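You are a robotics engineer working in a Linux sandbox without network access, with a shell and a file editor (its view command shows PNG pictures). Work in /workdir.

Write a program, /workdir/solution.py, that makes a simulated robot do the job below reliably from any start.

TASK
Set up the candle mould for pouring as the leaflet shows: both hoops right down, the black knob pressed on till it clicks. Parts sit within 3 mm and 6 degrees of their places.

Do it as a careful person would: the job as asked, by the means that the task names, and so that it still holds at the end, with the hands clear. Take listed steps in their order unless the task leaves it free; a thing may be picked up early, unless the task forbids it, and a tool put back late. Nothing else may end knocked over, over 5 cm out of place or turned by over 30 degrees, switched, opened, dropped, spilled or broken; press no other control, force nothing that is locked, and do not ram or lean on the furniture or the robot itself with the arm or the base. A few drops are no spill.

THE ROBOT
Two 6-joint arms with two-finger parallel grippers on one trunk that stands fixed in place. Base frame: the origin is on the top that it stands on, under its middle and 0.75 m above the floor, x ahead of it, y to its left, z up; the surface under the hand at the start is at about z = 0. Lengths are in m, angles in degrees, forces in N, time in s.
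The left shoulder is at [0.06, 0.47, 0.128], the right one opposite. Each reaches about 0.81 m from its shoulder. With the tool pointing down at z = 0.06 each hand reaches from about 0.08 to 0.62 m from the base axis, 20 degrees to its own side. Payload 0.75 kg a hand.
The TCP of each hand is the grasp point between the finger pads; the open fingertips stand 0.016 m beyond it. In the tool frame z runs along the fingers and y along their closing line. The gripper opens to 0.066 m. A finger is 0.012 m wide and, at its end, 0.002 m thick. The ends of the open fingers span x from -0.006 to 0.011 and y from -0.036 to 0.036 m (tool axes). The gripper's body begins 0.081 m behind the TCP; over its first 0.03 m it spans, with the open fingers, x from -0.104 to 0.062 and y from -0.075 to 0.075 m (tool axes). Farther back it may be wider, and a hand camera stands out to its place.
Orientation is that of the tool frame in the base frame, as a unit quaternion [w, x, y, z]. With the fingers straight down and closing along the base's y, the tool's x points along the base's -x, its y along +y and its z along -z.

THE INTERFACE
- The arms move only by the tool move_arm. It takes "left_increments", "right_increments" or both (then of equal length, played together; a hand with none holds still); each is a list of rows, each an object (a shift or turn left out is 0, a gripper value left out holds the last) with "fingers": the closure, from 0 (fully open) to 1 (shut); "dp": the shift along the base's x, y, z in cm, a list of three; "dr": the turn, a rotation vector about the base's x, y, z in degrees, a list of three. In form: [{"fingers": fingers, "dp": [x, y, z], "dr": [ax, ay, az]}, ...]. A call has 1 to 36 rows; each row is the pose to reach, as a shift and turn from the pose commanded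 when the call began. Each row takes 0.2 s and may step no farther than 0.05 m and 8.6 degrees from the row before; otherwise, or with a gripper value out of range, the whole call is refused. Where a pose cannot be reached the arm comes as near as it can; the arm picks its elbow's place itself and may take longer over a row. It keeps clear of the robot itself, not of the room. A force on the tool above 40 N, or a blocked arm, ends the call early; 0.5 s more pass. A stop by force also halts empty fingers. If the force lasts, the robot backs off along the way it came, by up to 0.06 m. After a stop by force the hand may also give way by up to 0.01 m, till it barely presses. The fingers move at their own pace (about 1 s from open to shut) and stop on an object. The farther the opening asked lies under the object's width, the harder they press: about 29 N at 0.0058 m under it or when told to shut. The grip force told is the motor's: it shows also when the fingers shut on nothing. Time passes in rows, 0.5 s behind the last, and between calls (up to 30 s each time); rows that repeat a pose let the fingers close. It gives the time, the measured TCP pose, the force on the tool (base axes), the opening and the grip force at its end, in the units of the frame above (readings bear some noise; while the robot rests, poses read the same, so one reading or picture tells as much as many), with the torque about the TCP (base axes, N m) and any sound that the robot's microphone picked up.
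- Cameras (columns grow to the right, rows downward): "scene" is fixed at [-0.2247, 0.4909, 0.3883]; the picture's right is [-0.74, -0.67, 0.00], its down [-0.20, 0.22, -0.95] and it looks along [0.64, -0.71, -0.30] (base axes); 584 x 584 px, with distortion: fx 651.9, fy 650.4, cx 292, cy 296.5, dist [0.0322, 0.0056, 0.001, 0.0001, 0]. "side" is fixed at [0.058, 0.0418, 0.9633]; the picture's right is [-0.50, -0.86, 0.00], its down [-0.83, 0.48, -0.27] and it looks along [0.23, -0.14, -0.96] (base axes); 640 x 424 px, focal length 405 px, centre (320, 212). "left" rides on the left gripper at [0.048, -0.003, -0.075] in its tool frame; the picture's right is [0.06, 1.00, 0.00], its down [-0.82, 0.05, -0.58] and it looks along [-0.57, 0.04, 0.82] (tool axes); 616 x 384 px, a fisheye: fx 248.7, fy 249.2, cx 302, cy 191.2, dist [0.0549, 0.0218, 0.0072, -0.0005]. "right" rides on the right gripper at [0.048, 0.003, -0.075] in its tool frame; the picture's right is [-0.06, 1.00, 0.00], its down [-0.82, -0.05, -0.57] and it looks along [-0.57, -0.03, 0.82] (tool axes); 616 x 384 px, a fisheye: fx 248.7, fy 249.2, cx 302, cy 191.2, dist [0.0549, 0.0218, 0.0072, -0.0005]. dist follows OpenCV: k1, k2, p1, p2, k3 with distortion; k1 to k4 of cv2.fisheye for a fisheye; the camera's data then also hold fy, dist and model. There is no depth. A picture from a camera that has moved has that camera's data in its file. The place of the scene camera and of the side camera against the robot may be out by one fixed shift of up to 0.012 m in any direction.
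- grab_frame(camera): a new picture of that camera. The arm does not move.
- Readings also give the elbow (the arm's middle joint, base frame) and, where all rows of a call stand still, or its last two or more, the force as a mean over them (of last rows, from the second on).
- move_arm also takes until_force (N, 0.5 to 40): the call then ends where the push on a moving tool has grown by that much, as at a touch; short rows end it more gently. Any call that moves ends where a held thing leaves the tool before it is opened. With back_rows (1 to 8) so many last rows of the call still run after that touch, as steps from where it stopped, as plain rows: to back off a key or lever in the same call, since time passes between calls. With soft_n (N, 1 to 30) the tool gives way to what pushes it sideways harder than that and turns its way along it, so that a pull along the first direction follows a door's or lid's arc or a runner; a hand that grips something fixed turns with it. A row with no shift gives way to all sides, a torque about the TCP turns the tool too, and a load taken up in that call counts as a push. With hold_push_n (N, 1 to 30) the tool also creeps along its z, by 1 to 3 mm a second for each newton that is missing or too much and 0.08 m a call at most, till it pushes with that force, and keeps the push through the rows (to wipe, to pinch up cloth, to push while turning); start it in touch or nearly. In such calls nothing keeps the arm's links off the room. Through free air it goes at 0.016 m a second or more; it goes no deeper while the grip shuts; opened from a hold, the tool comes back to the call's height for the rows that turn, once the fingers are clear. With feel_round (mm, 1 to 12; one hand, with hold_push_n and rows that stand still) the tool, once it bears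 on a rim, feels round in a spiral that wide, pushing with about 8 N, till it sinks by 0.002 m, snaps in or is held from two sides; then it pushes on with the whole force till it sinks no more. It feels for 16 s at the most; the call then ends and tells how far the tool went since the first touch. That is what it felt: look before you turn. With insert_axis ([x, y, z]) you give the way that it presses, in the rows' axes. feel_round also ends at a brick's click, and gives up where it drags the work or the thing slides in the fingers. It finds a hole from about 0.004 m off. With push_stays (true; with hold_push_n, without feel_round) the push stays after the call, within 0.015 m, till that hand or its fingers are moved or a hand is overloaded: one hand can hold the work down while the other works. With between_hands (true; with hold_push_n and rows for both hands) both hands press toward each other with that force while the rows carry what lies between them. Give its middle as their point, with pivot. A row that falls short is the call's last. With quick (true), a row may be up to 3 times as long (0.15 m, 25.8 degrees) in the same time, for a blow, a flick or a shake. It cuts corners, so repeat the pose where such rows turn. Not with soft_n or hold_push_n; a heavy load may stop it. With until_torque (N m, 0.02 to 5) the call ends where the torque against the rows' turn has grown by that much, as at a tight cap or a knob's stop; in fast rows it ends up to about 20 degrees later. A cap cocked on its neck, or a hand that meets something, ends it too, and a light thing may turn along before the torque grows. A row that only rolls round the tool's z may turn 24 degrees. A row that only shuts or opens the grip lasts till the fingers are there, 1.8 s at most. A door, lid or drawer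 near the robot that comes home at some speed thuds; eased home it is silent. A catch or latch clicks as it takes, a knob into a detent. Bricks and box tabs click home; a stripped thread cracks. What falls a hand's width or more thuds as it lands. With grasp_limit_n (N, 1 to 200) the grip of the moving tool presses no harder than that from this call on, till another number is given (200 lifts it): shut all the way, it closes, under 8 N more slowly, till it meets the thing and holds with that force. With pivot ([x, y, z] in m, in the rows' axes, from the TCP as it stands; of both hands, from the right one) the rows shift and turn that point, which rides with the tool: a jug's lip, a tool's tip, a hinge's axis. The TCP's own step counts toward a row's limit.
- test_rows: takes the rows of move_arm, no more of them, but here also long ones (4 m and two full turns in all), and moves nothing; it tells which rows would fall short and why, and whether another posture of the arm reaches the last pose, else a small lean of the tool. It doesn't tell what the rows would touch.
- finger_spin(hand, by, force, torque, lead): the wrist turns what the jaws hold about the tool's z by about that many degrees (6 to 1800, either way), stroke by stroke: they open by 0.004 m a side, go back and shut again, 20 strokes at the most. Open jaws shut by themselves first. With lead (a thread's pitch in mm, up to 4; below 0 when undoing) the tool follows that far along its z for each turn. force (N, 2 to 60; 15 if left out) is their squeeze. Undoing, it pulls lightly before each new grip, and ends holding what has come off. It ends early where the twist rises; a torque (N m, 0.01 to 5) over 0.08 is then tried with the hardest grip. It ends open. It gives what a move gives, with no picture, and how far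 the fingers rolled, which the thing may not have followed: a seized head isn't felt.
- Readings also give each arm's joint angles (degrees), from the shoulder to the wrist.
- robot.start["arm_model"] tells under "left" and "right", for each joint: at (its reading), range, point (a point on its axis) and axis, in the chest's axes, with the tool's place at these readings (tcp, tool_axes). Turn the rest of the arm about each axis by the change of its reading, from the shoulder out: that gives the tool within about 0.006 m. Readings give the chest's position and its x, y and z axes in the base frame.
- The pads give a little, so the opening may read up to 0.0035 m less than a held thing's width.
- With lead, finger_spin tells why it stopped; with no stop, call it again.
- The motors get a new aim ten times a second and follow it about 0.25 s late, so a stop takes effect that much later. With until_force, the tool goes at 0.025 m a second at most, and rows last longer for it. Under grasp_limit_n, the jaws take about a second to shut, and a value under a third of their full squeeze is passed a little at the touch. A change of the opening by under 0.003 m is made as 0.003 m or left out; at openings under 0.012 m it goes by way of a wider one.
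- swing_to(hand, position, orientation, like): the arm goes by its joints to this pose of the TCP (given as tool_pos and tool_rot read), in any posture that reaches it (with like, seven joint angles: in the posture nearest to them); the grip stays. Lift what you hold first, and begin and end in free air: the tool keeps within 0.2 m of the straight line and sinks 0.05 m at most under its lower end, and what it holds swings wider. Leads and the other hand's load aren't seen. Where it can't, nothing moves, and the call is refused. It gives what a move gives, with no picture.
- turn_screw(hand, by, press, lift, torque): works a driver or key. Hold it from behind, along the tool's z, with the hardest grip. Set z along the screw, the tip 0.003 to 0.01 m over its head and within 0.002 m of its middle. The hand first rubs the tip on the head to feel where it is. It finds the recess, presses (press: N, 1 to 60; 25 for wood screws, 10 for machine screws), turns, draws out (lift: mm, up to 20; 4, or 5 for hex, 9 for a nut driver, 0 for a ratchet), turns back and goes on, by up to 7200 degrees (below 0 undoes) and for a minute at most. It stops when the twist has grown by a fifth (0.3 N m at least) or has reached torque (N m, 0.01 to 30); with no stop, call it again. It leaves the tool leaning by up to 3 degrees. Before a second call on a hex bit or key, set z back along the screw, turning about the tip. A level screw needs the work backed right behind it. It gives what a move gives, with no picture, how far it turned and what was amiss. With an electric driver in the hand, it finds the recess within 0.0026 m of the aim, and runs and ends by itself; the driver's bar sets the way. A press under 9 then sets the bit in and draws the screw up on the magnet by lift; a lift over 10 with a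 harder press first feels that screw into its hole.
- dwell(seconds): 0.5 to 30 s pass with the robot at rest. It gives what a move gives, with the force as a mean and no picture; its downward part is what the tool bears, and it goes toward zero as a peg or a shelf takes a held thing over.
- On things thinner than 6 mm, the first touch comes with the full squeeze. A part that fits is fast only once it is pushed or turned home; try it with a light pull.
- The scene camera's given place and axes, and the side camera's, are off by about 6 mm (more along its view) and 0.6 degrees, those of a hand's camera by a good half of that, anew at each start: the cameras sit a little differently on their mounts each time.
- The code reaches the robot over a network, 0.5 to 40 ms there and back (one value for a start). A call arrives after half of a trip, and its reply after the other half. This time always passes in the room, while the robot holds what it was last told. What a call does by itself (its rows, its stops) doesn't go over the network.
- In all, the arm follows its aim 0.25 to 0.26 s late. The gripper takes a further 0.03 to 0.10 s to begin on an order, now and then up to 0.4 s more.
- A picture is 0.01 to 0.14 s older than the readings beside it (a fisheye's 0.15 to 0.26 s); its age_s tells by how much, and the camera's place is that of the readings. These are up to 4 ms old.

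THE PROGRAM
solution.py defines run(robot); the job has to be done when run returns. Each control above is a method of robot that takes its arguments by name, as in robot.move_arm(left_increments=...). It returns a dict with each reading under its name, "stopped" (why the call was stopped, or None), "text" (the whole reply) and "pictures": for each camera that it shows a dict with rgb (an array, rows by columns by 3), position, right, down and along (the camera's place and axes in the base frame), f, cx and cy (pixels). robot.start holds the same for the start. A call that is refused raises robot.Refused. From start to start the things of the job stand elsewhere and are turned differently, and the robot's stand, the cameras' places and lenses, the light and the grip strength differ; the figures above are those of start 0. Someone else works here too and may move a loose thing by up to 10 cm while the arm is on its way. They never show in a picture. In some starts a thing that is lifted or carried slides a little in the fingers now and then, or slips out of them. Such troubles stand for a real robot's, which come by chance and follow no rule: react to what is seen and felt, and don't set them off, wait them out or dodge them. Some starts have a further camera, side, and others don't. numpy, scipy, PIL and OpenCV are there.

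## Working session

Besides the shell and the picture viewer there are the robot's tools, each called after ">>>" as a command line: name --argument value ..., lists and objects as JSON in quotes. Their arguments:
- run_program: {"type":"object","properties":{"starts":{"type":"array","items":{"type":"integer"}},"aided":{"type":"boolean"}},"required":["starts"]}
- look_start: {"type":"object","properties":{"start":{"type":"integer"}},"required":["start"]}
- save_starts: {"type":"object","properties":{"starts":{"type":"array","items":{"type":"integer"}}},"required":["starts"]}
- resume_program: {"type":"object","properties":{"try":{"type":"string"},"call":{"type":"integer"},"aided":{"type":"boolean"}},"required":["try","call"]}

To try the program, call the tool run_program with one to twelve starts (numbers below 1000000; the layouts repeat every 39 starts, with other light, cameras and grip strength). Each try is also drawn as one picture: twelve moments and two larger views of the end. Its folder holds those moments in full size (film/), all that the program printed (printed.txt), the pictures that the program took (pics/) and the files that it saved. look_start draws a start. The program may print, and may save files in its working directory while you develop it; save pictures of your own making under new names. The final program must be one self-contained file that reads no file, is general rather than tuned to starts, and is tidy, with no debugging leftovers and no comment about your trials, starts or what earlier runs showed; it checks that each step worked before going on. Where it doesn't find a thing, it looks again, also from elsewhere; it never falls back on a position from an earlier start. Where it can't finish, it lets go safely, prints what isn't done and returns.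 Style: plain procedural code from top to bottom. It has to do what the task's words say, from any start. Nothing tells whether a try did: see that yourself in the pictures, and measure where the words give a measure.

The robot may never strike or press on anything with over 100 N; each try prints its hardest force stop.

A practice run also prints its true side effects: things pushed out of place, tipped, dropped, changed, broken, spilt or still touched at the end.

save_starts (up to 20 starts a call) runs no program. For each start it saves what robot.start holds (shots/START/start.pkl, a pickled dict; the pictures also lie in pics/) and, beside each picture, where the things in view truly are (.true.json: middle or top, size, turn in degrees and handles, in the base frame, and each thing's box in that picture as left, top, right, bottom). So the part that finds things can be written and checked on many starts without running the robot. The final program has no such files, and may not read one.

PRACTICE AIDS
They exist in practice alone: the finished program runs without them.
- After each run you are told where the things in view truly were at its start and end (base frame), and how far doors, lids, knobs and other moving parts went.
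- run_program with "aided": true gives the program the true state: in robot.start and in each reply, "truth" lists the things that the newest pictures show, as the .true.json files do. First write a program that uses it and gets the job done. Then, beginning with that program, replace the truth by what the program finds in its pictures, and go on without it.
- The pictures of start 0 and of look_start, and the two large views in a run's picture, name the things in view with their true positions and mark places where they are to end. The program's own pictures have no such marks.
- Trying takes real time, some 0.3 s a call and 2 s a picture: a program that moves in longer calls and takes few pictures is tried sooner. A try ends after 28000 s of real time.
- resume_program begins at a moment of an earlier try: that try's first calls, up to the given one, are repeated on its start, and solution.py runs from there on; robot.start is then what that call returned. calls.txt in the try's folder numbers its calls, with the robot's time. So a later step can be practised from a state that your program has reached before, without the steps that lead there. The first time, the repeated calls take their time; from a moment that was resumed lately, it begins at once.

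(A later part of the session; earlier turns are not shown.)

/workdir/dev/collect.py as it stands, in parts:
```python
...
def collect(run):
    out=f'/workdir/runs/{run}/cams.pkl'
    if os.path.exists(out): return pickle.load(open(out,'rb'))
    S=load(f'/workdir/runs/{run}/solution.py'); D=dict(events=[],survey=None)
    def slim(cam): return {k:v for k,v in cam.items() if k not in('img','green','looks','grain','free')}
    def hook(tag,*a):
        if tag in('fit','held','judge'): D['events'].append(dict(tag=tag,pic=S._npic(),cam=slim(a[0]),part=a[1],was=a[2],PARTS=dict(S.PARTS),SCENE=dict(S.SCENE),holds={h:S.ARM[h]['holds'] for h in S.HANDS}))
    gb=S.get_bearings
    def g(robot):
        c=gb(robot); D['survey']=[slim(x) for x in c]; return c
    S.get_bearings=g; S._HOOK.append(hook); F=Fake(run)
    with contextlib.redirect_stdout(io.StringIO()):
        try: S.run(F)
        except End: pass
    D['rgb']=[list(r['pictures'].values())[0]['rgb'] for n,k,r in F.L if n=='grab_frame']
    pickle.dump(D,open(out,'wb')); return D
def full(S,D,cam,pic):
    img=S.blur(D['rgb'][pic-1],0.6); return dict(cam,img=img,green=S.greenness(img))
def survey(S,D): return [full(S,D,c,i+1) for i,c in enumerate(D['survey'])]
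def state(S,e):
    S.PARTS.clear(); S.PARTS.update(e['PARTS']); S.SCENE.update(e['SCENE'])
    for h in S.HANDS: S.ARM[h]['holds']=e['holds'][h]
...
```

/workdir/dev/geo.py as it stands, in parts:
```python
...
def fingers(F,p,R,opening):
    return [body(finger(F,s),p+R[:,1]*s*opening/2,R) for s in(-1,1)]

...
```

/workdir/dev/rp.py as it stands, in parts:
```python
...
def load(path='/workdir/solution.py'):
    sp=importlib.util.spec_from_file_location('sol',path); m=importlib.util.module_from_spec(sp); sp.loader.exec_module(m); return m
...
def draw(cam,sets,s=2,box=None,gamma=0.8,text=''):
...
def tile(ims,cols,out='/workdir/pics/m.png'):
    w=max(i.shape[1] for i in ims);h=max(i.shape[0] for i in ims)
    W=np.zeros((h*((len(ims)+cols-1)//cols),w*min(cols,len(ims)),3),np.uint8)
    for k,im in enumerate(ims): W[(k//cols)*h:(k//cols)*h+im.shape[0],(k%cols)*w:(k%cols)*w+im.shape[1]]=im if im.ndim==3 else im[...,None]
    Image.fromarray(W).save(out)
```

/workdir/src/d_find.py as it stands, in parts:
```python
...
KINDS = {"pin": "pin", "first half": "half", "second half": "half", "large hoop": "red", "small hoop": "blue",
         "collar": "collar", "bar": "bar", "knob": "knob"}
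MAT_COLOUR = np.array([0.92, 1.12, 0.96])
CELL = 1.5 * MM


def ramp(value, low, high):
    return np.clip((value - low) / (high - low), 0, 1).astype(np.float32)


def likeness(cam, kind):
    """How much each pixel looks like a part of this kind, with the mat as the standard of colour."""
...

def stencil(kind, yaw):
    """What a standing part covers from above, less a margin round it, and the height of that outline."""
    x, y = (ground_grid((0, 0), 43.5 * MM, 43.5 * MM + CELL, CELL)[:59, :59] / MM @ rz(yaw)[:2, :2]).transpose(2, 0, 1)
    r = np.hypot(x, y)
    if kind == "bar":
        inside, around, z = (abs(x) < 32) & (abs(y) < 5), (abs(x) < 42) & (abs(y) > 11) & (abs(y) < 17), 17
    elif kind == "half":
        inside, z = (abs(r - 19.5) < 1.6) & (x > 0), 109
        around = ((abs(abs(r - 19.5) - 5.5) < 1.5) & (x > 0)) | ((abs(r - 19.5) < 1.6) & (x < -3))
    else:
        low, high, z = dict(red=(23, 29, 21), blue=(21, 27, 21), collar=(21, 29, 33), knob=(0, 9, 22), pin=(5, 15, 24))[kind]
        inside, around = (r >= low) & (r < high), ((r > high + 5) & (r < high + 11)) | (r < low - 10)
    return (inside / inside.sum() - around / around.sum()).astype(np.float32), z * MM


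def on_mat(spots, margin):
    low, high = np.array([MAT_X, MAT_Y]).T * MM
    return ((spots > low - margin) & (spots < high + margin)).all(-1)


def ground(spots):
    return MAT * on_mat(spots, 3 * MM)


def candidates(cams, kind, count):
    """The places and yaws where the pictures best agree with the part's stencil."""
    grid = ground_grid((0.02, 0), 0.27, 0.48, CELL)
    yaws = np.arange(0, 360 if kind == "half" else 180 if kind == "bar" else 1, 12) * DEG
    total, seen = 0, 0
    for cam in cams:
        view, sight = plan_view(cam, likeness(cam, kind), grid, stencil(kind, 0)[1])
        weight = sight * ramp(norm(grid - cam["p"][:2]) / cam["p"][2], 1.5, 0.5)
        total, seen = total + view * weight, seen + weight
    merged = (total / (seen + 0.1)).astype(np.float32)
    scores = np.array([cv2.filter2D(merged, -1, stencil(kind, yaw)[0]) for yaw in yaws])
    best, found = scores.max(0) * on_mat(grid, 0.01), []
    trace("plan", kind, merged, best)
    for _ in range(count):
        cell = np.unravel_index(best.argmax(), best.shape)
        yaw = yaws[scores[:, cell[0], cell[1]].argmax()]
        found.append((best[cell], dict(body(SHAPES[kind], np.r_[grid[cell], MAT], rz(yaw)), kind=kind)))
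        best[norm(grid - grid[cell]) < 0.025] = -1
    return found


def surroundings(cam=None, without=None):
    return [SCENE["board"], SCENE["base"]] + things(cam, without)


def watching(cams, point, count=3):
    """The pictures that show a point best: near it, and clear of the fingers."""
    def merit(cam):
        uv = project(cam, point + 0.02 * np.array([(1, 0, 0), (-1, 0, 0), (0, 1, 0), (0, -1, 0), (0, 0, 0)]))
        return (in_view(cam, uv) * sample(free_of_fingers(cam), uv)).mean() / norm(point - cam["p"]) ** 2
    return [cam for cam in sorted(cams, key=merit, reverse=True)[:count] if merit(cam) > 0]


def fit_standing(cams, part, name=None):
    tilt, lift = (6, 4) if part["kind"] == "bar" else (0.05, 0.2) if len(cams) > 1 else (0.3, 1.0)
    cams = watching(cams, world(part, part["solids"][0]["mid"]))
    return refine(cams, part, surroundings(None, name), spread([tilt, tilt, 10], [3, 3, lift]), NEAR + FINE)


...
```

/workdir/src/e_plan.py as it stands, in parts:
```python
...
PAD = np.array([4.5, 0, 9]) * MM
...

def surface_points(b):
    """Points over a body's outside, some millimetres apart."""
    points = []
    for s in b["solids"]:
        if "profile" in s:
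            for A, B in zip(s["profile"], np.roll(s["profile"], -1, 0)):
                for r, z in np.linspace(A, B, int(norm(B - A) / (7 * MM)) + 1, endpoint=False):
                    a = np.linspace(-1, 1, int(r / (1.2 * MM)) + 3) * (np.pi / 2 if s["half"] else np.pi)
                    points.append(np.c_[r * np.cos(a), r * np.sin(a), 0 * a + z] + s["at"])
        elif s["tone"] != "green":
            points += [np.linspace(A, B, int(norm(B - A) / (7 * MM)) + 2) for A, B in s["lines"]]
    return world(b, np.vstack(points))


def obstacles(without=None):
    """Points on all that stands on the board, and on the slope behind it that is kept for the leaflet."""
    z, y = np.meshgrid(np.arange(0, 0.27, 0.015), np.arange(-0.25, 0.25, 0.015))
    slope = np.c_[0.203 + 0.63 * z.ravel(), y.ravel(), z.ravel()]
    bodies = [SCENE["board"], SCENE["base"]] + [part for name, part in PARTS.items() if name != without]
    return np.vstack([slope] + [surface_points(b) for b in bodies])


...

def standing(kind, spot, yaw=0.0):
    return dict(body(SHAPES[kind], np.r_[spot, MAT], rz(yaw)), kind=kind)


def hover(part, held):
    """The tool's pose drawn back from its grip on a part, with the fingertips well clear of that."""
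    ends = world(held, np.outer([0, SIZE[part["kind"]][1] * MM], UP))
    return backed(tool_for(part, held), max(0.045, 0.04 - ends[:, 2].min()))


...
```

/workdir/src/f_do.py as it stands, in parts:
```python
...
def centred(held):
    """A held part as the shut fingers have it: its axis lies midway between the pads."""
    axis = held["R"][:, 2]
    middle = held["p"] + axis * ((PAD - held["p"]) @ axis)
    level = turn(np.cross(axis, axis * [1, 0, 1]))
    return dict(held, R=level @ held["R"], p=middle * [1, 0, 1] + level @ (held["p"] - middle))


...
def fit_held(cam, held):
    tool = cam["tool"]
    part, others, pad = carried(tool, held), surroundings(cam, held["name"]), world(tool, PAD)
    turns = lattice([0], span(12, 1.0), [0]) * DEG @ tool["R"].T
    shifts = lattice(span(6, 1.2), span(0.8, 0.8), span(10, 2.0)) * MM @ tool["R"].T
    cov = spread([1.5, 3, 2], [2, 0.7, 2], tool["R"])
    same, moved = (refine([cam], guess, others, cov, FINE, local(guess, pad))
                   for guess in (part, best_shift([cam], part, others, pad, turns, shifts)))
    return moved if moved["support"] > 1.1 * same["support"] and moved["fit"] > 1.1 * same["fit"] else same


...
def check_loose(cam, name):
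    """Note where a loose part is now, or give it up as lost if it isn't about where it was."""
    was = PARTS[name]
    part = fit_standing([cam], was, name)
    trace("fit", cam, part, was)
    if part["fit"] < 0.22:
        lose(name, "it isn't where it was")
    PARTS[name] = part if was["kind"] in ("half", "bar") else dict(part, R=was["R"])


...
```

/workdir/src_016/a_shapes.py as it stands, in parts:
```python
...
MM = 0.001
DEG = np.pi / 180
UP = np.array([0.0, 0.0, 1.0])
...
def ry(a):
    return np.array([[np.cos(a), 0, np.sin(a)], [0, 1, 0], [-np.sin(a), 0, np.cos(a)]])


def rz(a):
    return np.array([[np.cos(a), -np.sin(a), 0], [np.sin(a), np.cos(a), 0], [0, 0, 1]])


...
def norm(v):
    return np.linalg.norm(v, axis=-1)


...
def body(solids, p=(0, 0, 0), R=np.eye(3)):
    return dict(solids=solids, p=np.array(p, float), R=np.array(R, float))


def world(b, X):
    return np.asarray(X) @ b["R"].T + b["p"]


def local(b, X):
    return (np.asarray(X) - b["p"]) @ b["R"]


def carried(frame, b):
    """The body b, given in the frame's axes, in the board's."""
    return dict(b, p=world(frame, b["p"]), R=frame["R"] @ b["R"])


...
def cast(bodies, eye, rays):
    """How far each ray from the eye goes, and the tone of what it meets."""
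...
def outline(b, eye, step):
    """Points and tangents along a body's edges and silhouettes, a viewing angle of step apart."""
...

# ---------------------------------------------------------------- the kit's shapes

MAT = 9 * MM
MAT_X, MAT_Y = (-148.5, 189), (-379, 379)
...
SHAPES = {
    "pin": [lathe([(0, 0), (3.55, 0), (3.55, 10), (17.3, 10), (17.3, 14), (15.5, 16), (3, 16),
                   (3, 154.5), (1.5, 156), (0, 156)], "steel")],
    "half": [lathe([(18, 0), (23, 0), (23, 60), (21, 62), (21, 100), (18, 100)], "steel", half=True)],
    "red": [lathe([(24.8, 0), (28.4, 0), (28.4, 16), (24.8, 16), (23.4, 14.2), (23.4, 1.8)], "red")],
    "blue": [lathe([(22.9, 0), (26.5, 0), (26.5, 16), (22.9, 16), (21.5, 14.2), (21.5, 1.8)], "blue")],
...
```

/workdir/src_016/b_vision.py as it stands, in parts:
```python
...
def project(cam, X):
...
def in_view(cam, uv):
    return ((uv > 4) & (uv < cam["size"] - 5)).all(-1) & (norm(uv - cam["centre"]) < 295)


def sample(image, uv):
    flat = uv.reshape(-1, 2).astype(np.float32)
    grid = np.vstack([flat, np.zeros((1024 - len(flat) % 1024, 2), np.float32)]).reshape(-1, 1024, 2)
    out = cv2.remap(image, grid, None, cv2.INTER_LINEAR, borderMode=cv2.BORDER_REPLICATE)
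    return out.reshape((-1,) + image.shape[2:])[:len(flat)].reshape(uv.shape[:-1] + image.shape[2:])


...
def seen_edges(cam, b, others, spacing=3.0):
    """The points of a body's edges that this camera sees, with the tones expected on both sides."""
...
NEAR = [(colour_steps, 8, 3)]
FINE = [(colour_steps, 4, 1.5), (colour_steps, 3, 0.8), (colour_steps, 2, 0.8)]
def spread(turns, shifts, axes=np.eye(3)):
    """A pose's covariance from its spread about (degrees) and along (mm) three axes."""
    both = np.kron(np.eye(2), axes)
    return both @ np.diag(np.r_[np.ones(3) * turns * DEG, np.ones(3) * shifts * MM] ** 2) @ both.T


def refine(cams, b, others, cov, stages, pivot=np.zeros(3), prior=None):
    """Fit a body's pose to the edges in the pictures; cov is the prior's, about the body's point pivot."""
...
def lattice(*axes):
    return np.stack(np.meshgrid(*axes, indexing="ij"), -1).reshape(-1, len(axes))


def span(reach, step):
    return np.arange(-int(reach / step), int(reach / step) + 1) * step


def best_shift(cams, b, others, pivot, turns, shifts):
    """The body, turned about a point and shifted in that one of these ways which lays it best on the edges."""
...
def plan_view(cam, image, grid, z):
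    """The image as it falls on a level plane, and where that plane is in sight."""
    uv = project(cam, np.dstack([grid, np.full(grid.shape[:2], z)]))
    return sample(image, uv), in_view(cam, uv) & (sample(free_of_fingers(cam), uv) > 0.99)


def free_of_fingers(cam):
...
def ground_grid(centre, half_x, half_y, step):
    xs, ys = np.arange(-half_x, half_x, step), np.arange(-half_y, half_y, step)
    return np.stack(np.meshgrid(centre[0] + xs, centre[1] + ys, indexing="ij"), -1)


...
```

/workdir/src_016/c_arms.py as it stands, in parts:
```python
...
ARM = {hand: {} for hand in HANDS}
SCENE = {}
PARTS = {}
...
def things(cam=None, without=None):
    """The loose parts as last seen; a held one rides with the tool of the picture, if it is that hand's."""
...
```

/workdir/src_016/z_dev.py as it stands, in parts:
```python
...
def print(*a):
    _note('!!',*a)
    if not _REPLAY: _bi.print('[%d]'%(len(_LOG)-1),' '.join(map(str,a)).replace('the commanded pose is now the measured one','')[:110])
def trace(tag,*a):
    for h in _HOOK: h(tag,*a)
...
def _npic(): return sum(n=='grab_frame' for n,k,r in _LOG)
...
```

View /workdir/pics/m.png

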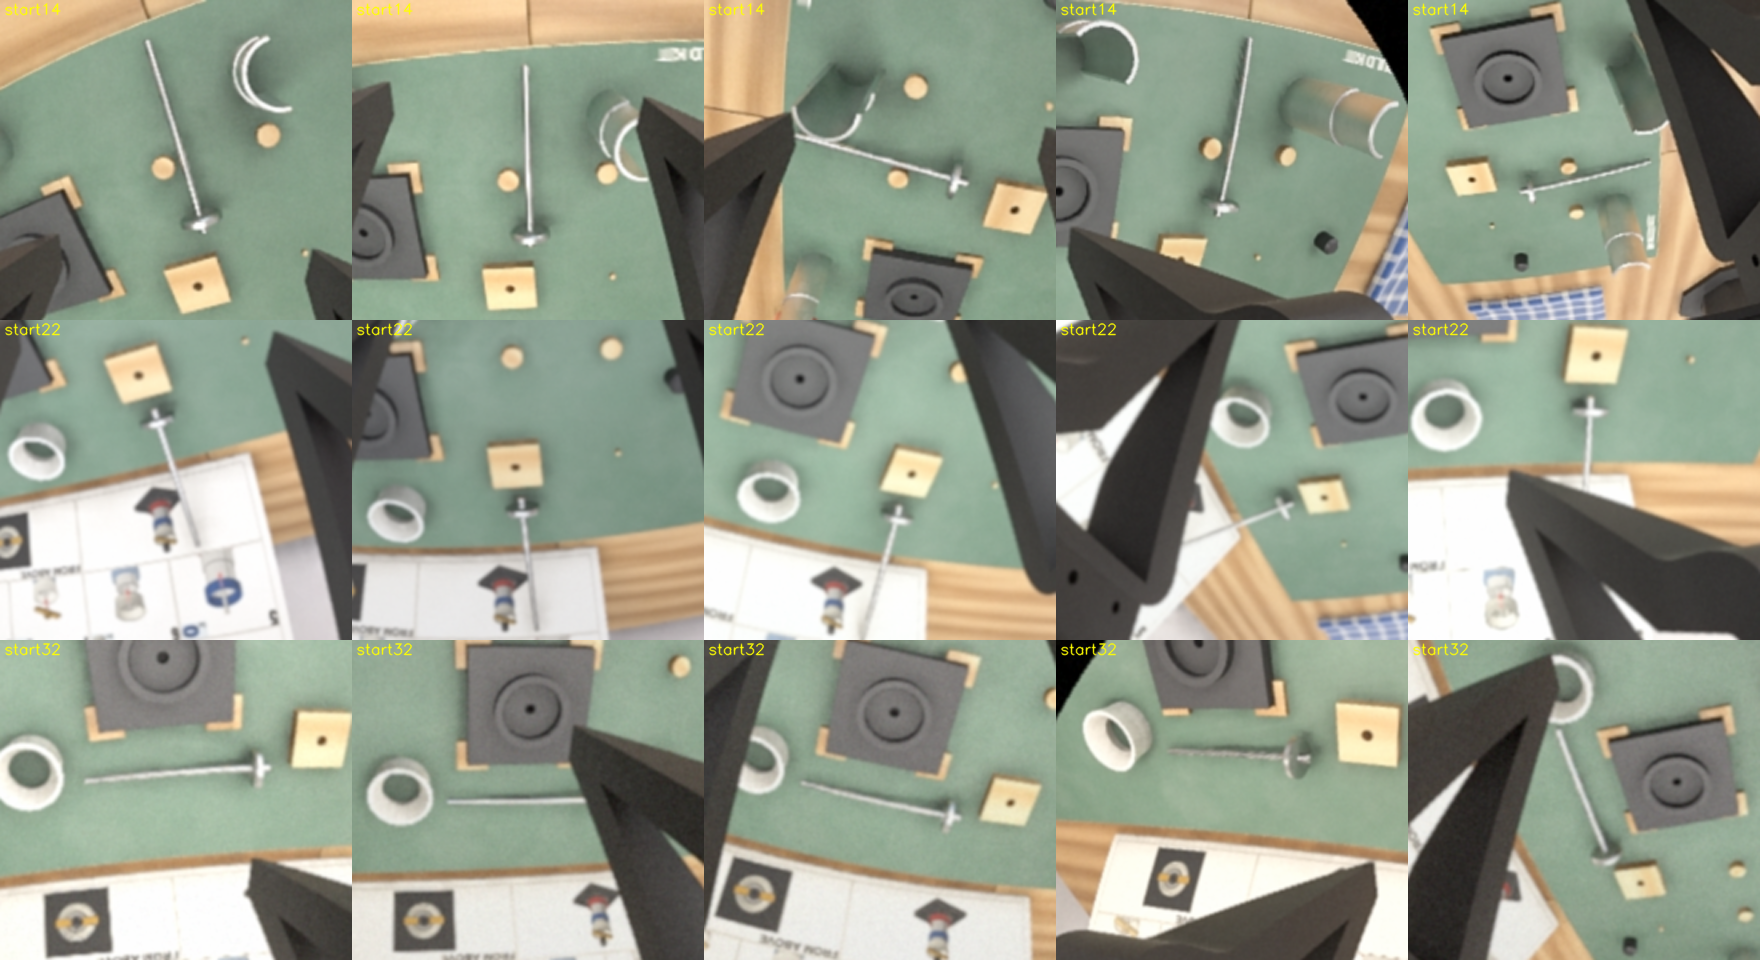

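```bash
cd /workdir; python3 - <<'E'
s=open('src/d_find.py').read()
i=s.index('def stencil(')
s=s[:i]+'''def on_mat(spots, margin):
    low, high = np.array([MAT_X, MAT_Y]).T * MM
    return ((spots > low - margin) & (spots < high + margin)).all(-1)


def ground(spots):
    return MAT * on_mat(spots, 3 * MM)


def middle(part):
    return world(part, part["solids"][0]["mid"])


def stands(part):
    return part["R"][2, 2] > 0.9


def standing(kind, spot, yaw=0.0):
    return dict(body(SHAPES[kind], np.r_[spot, MAT], rz(yaw)), kind=kind)


def resting(kind, lean):
    """A part that rests at the origin, its axis leaning toward x by so many degrees."""
    part = dict(body(SHAPES[kind], R=ry(lean * DEG)), kind=kind)
    return dict(part, p=-np.r_[middle(part)[:2], surface_points(part)[:, 2].min()])


def stencil(part):
    """Weights for what a resting part covers from above, less a margin round it, and the height of that outline."""
    kind, reach = part["kind"], 43.5 * MM if stands(part) else 96 * MM
    x, y = np.meshgrid(span(reach, CELL) / MM, span(reach, CELL) / MM, indexing="ij")
    r = np.hypot(x, y)
    if not stands(part):
        rays = np.dstack([x * MM, y * MM, -10 + 0 * x]).reshape(-1, 3)
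        top = (10 - 10 * cast([part], 10 * UP, rays / norm(rays)[:, None])[0] / norm(rays)).reshape(x.shape) / MM
        inside = (top > 0) & ((top < 45) | (kind != "pin"))
        beside, off = (cv2.distanceTransform(np.uint8(~mask), cv2.DIST_L2, 3) * CELL / MM for mask in (inside, top > 0))
        around, z = (off > 4) & (beside < 11), 0.8 * top[inside].mean()
    elif kind == "bar":
        inside, around, z = (abs(x) < 32) & (abs(y) < 5), (abs(x) < 42) & (abs(y) > 11) & (abs(y) < 17), 8
    elif kind == "half":
        inside, z = (abs(r - 19.5) < 1.6) & (x > 0), 100
        around = ((abs(abs(r - 19.5) - 5.5) < 1.5) & (x > 0)) | ((abs(r - 19.5) < 1.6) & (x < -3))
    else:
        low, high, z = RINGS[kind]
        inside, around = (r >= low) & (r < high), ((r > high + 5) & (r < high + 11)) | (r < low - 10)
    return (inside / inside.sum() - around / around.sum()).astype(np.float32), z * MM


def candidates(cams, model, floor):
    """The places and yaws, on the mat or off it, where the pictures best agree with a resting part's stencil."""
    kind, (weights, height) = model["kind"], stencil(model)
    grid = ground_grid((-0.03, 0), 0.32, 0.51, CELL)
    total, seen = 0, 0
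    for cam in cams:
        looks = likeness(cam, "pin" if kind == "half" and not stands(model) else kind)
        view, sight = plan_view(cam, looks, grid, floor + height)
        weight = sight * ramp(norm(grid - cam["p"][:2]) / cam["p"][2], 1.5, 0.5)
        total, seen = total + view * weight, seen + weight
    merged = (total / (seen + 0.1)).astype(np.float32)
    best, yaws = np.full(merged.shape, -1.0), np.zeros(merged.shape)
    for yaw in [0] if kind in RINGS and stands(model) else range(0, 360, 12 if stands(model) else 6):
        spin = cv2.getRotationMatrix2D((len(weights) // 2,) * 2, yaw, 1)
        score = cv2.filter2D(merged, -1, cv2.warpAffine(weights, spin, weights.shape))
        best, yaws = np.maximum(best, score), np.where(score > best, yaw * DEG, yaws)
    best *= on_mat(grid, 0.01) if floor else ~on_mat(grid, -0.01) & (grid[..., 0] < 0.22)
    found = []
    for _ in range(5 if stands(model) else 2):
        cell = np.unravel_index(best.argmax(), best.shape)
        for flip in [0] if stands(model) or kind == "pin" else [0, np.pi]:
            found.append((best[cell], carried(dict(p=np.r_[grid[cell], floor], R=rz(yaws[cell] + flip)), model)))
        best[norm(grid - grid[cell]) < (0.025 if stands(model) else 0.05)] = -1
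    return found


def surroundings(cam=None, without=None):
    return [SCENE["board"], SCENE["base"]] + things(cam, without)


def watching(cams, point, count=3):
    """The pictures that show a point best: near it, and clear of the fingers."""
    def merit(cam):
        uv = project(cam, point + 0.02 * np.array([(1, 0, 0), (-1, 0, 0), (0, 1, 0), (0, -1, 0), (0, 0, 0)]))
        return (in_view(cam, uv) * sample(free_of_fingers(cam), uv)).mean() / norm(point - cam["p"]) ** 2
    return [cam for cam in sorted(cams, key=merit, reverse=True)[:count] if merit(cam) > 0]


def clearly_better(part, other):
    return part["support"] > 1.12 * other["support"] and part["fit"] > 1.12 * other["fit"]


def fit_loose(cams, part, name=None):
    """Fit a loose part to the pictures.  One that stands level is left so unless it clearly leans on something."""
    cams, others = watching(cams, middle(part)), surroundings(None, name)
    spin, pivot = 10 if part["kind"] in ("half", "bar") else 0.01, local(part, middle(part))
    free = refine(cams, part, others, spread([5, 5, spin], 3, part["R"]), NEAR + FINE, pivot)
    if part["R"][2, 2] < 0.999 or part["kind"] == "bar":
        return free
    tilt, lift = (0.05, 0.2) if len(cams) > 1 else (0.3, 1.0)
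    level = refine(cams, part, others, spread([tilt, tilt, spin], [3, 3, lift], part["R"]), NEAR + FINE)
    return free if clearly_better(free, level) else level


def fit_fallen(cams, part):
    """Fit a lying part, which may be some way off its stencil, or have its top propped up."""
    side = part["R"][:, 1]
    turns = lattice(span(6, 1.5), span(9, 1.5) if part["kind"] == "pin" else [0]) * DEG @ [UP, side]
    shifts = lattice(span(6, 2), span(3, 1.5)) * MM @ [np.cross(side, UP), side]
    pivot = world(part, 13 * MM * UP) if part["kind"] == "pin" else middle(part)
    return fit_loose(cams, best_shift(watching(cams, middle(part)), part, surroundings(), pivot, turns, shifts))


def find(cams, name):
    """Search the pictures for a part, standing or fallen, on the mat or beside it.  True if it was found."""
    PARTS.pop(name, None)
    kind, best, found = KINDS[name], 0.17, None
    for floor, lean in lattice([MAT, 0], [0] + LEANS[kind]):
        if found and (floor == 0 or (stands(found) and found["fit"] > 0.5)):
            break
        for score, guess in candidates(cams, resting(kind, lean), floor):
            taken = [middle(other) for other in things() + [SCENE["base"]]]
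            if score > 0.17 and norm((middle(guess) - taken)[:, :2]).min() > 0.02:
                part = fit_fallen(cams, guess) if lean else fit_loose(cams, guess)
                trace("candidate", name, score, part, floor, lean)
                if part["fit"] > 0.33 and score * part["fit"] > best:
                    best, found = score * part["fit"], part
    if found:
        PARTS[name] = dict(found, name=name)
    return found is not None

'''
s=s.replace('''CELL = 1.5 * MM
''','''CELL = 1.5 * MM

# Round parts seen from above: inner and outer radius and height (mm).  And the leans at which a fallen part may lie.
RINGS = dict(red=(23, 29, 12), blue=(21, 27, 12), collar=(21, 29, 24), knob=(0, 9, 13), pin=(5, 15, 15))
LEANS = dict(pin=[96, 80, 64], half=[90, -90], red=[90], blue=[90], collar=[84], bar=[], knob=[90])
''')
open('src/d_find.py','w').write(s)
# move surface_points to the shapes, drop the old standing()
e=open('src/e_plan.py').read()
i=e.index('def surface_points'); j=e.index('def obstacles'); sp=e[i:j]; e=e[:i]+e[j:]
i=e.index('def standing('); j=e.index('def hover('); e=e[:i]+e[j:]
open('src/e_plan.py','w').write(e)
a=open('src/a_shapes.py').read(); k=a.index("# ---------------------------------------------------------------- the kit's shapes"); a=a[:k]+sp+a[k:]
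open('src/a_shapes.py','w').write(a)
f=open('src/f_do.py').read().replace('fit_standing','fit_loose').replace('''PARTS[name] = part if was["kind"] in ("half", "bar") else dict(part, R=was["R"])''','PARTS[name] = part')
f=f.replace('''return moved if moved["support"] > 1.1 * same["support"] and moved["fit"] > 1.1 * same["fit"] else same''','return moved if clearly_better(moved, same) else same').replace('''    middle = held["p"] + axis * ((PAD - held["p"]) @ axis)''','''    pinch = held["p"] + axis * ((PAD - held["p"]) @ axis)''').replace('p=middle * [1, 0, 1] + level @ (held["p"] - middle))','p=pinch * [1, 0, 1] + level @ (held["p"] - pinch))')
open('src/f_do.py','w').write(f)
c=open('dev/collect.py').read()
c=c.replace("    gb=S.get_bearings\n","""    D['looks']={}; lk=S.look
    def l(robot,hand):
        c=lk(robot,hand); D['looks'][S._npic()]=dict(cam=slim(c),PARTS=dict(S.PARTS),SCENE=dict(S.SCENE),holds={h:S.ARM[h]['holds'] for h in S.HANDS}); return c
    S.look=l
    gb=S.get_bearings
""")
open('dev/collect.py','w').write(c)
E
./build.sh; cd dev; rm ../runs/016_start4[59]/cams.pkl ../runs/017_start{45,38}/cams.pkl; python3 collect.py 016_start45 016_start49 017_start45 017_start38; cat > t17.py <<'E'
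"""t17.py RUN:name[:pic,pic]  -> run find() and list the candidates"""
from collect import *
import time
S=load(); ims=[]
def hook(tag,*a):
    if tag=='candidate': p=a[2]; print('   floor %.0f lean %.0f score %.2f fit %.2f/%.0f'%(a[3]*1e3,a[4],a[1],p['fit'],p['support']),(S.middle(p)*1e3).round(),p['R'][:,2]) if p['fit']>.25 else 0
S._HOOK[:]=[hook]
for a in sys.argv[1:]:
    run,name,*pics=a.split(':'); D=collect(run); name=name.replace('_',' ')
    if pics:
        pics=list(map(int,pics[0].split(','))); state(S,D['looks'][pics[0]]); cams=[full(S,D,D['looks'][p]['cam'],p) for p in pics]
    else:
        cams=survey(S,D); S.PARTS.clear(); S.SCENE.update(board=S.body(S.BOARD),base=S.body(S.BASE))
        for h in S.HANDS: S.ARM[h]['holds']=None
    t=time.time(); print(a); ok=S.find(cams,name); print('  ->',ok,'%.1fs'%(time.time()-t))
    if ok:
        b=S.PARTS[name]; cam=S.watching(cams,S.middle(b))[0]; u,v=S.project(cam,S.middle(b)).astype(int); u=np.clip(u,100,516); v=np.clip(v,90,294)
        ims.append(draw(cam,[(S.seen_edges(cam,b,S.surroundings(None,name))['uv'],(255,0,255))],2.2,(u-100,v-90,u+100,v+90),text=a[4:]))
if ims: tile(ims,4)
E
python3 t17.py 017_start14:pin 017_start22:pin 017_start32:pin 016_start45:pin:16,17 016_start49:pin:16,17 017_start45:first_half:18,19 017_start38:first_half:18,19
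```

```text
['016_start45', '016_start49', '017_start45', '017_start38']
017_start14:pin
   floor 9 lean 96 score 0.54 fit 0.35/119 [-58. 154.  12.] [-0.99  0.02 -0.16]
   floor 9 lean 80 score 0.36 fit 0.32/89 [ 199. -142.   25.] [ 0.03  1.   -0.  ]
  -> True 5.2s
017_start22:pin
   floor 9 lean 64 score 0.51 fit 0.52/177 [179. 134.  51.] [0.92 0.02 0.39]
  -> True 5.1s
017_start32:pin
   floor 9 lean 96 score 0.63 fit 0.48/159 [94.  6. 20.] [ 0.04 -1.   -0.08]
   floor 9 lean 80 score 0.59 fit 0.46/151 [93.  6. 22.] [ 0.03 -1.   -0.07]
   floor 9 lean 64 score 0.59 fit 0.30/111 [84.  4. 40.] [-0.11 -0.97  0.22]
  -> True 5.0s
016_start45:pin:16,17
   floor 9 lean 96 score 0.58 fit 0.28/27 [23. 29. 12.] [ 0.18 -0.96 -0.22]
   floor 9 lean 96 score 0.41 fit 0.31/40 [192. -66.  28.] [-0.05 -1.    0.05]
   floor 9 lean 80 score 0.56 fit 0.42/69 [20. 22. 37.] [ 0.13 -0.98  0.17]
   floor 9 lean 80 score 0.50 fit 0.31/41 [187. -67.  34.] [-0.09 -0.99  0.11]
  -> True 2.8s
016_start49:pin:16,17
   floor 9 lean 96 score 0.56 fit 0.54/148 [-125.  211.   19.] [-0.04  0.99 -0.09]
   floor 9 lean 96 score 0.48 fit 0.29/77 [-129.  277.   20.] [ 0.08 -0.99 -0.11]
   floor 9 lean 80 score 0.49 fit 0.41/114 [-125.  210.   23.] [-0.05  1.    0.03]
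   floor 9 lean 64 score 0.54 fit 0.27/78 [-129.  210.   45.] [-0.1   0.93  0.37]
  -> True 3.0s
017_start45:first_half:18,19
   floor 9 lean 90 score 0.51 fit 0.75/296 [-114.   68.   31.] [-0.01 -1.    0.01]
   floor 9 lean 90 score 0.51 fit 0.51/196 [-114.   68.   30.] [ 0.01  1.   -0.  ]
   floor 9 lean 90 score 0.27 fit 0.37/135 [-114.  111.   31.] [0.01 1.   0.01]
   floor 9 lean -90 score 0.86 fit 0.34/82 [-113.   68.    9.] [-0.03 -1.   -0.08]
   floor 9 lean -90 score 0.86 fit 0.30/62 [-115.   68.    7.] [0.03 1.   0.04]
  -> True 2.4s
017_start38:first_half:18,19
   floor 9 lean 0 score 0.76 fit 0.52/194 [-106.  189.   59.] [0. 0. 1.]
  -> True 0.7s
```

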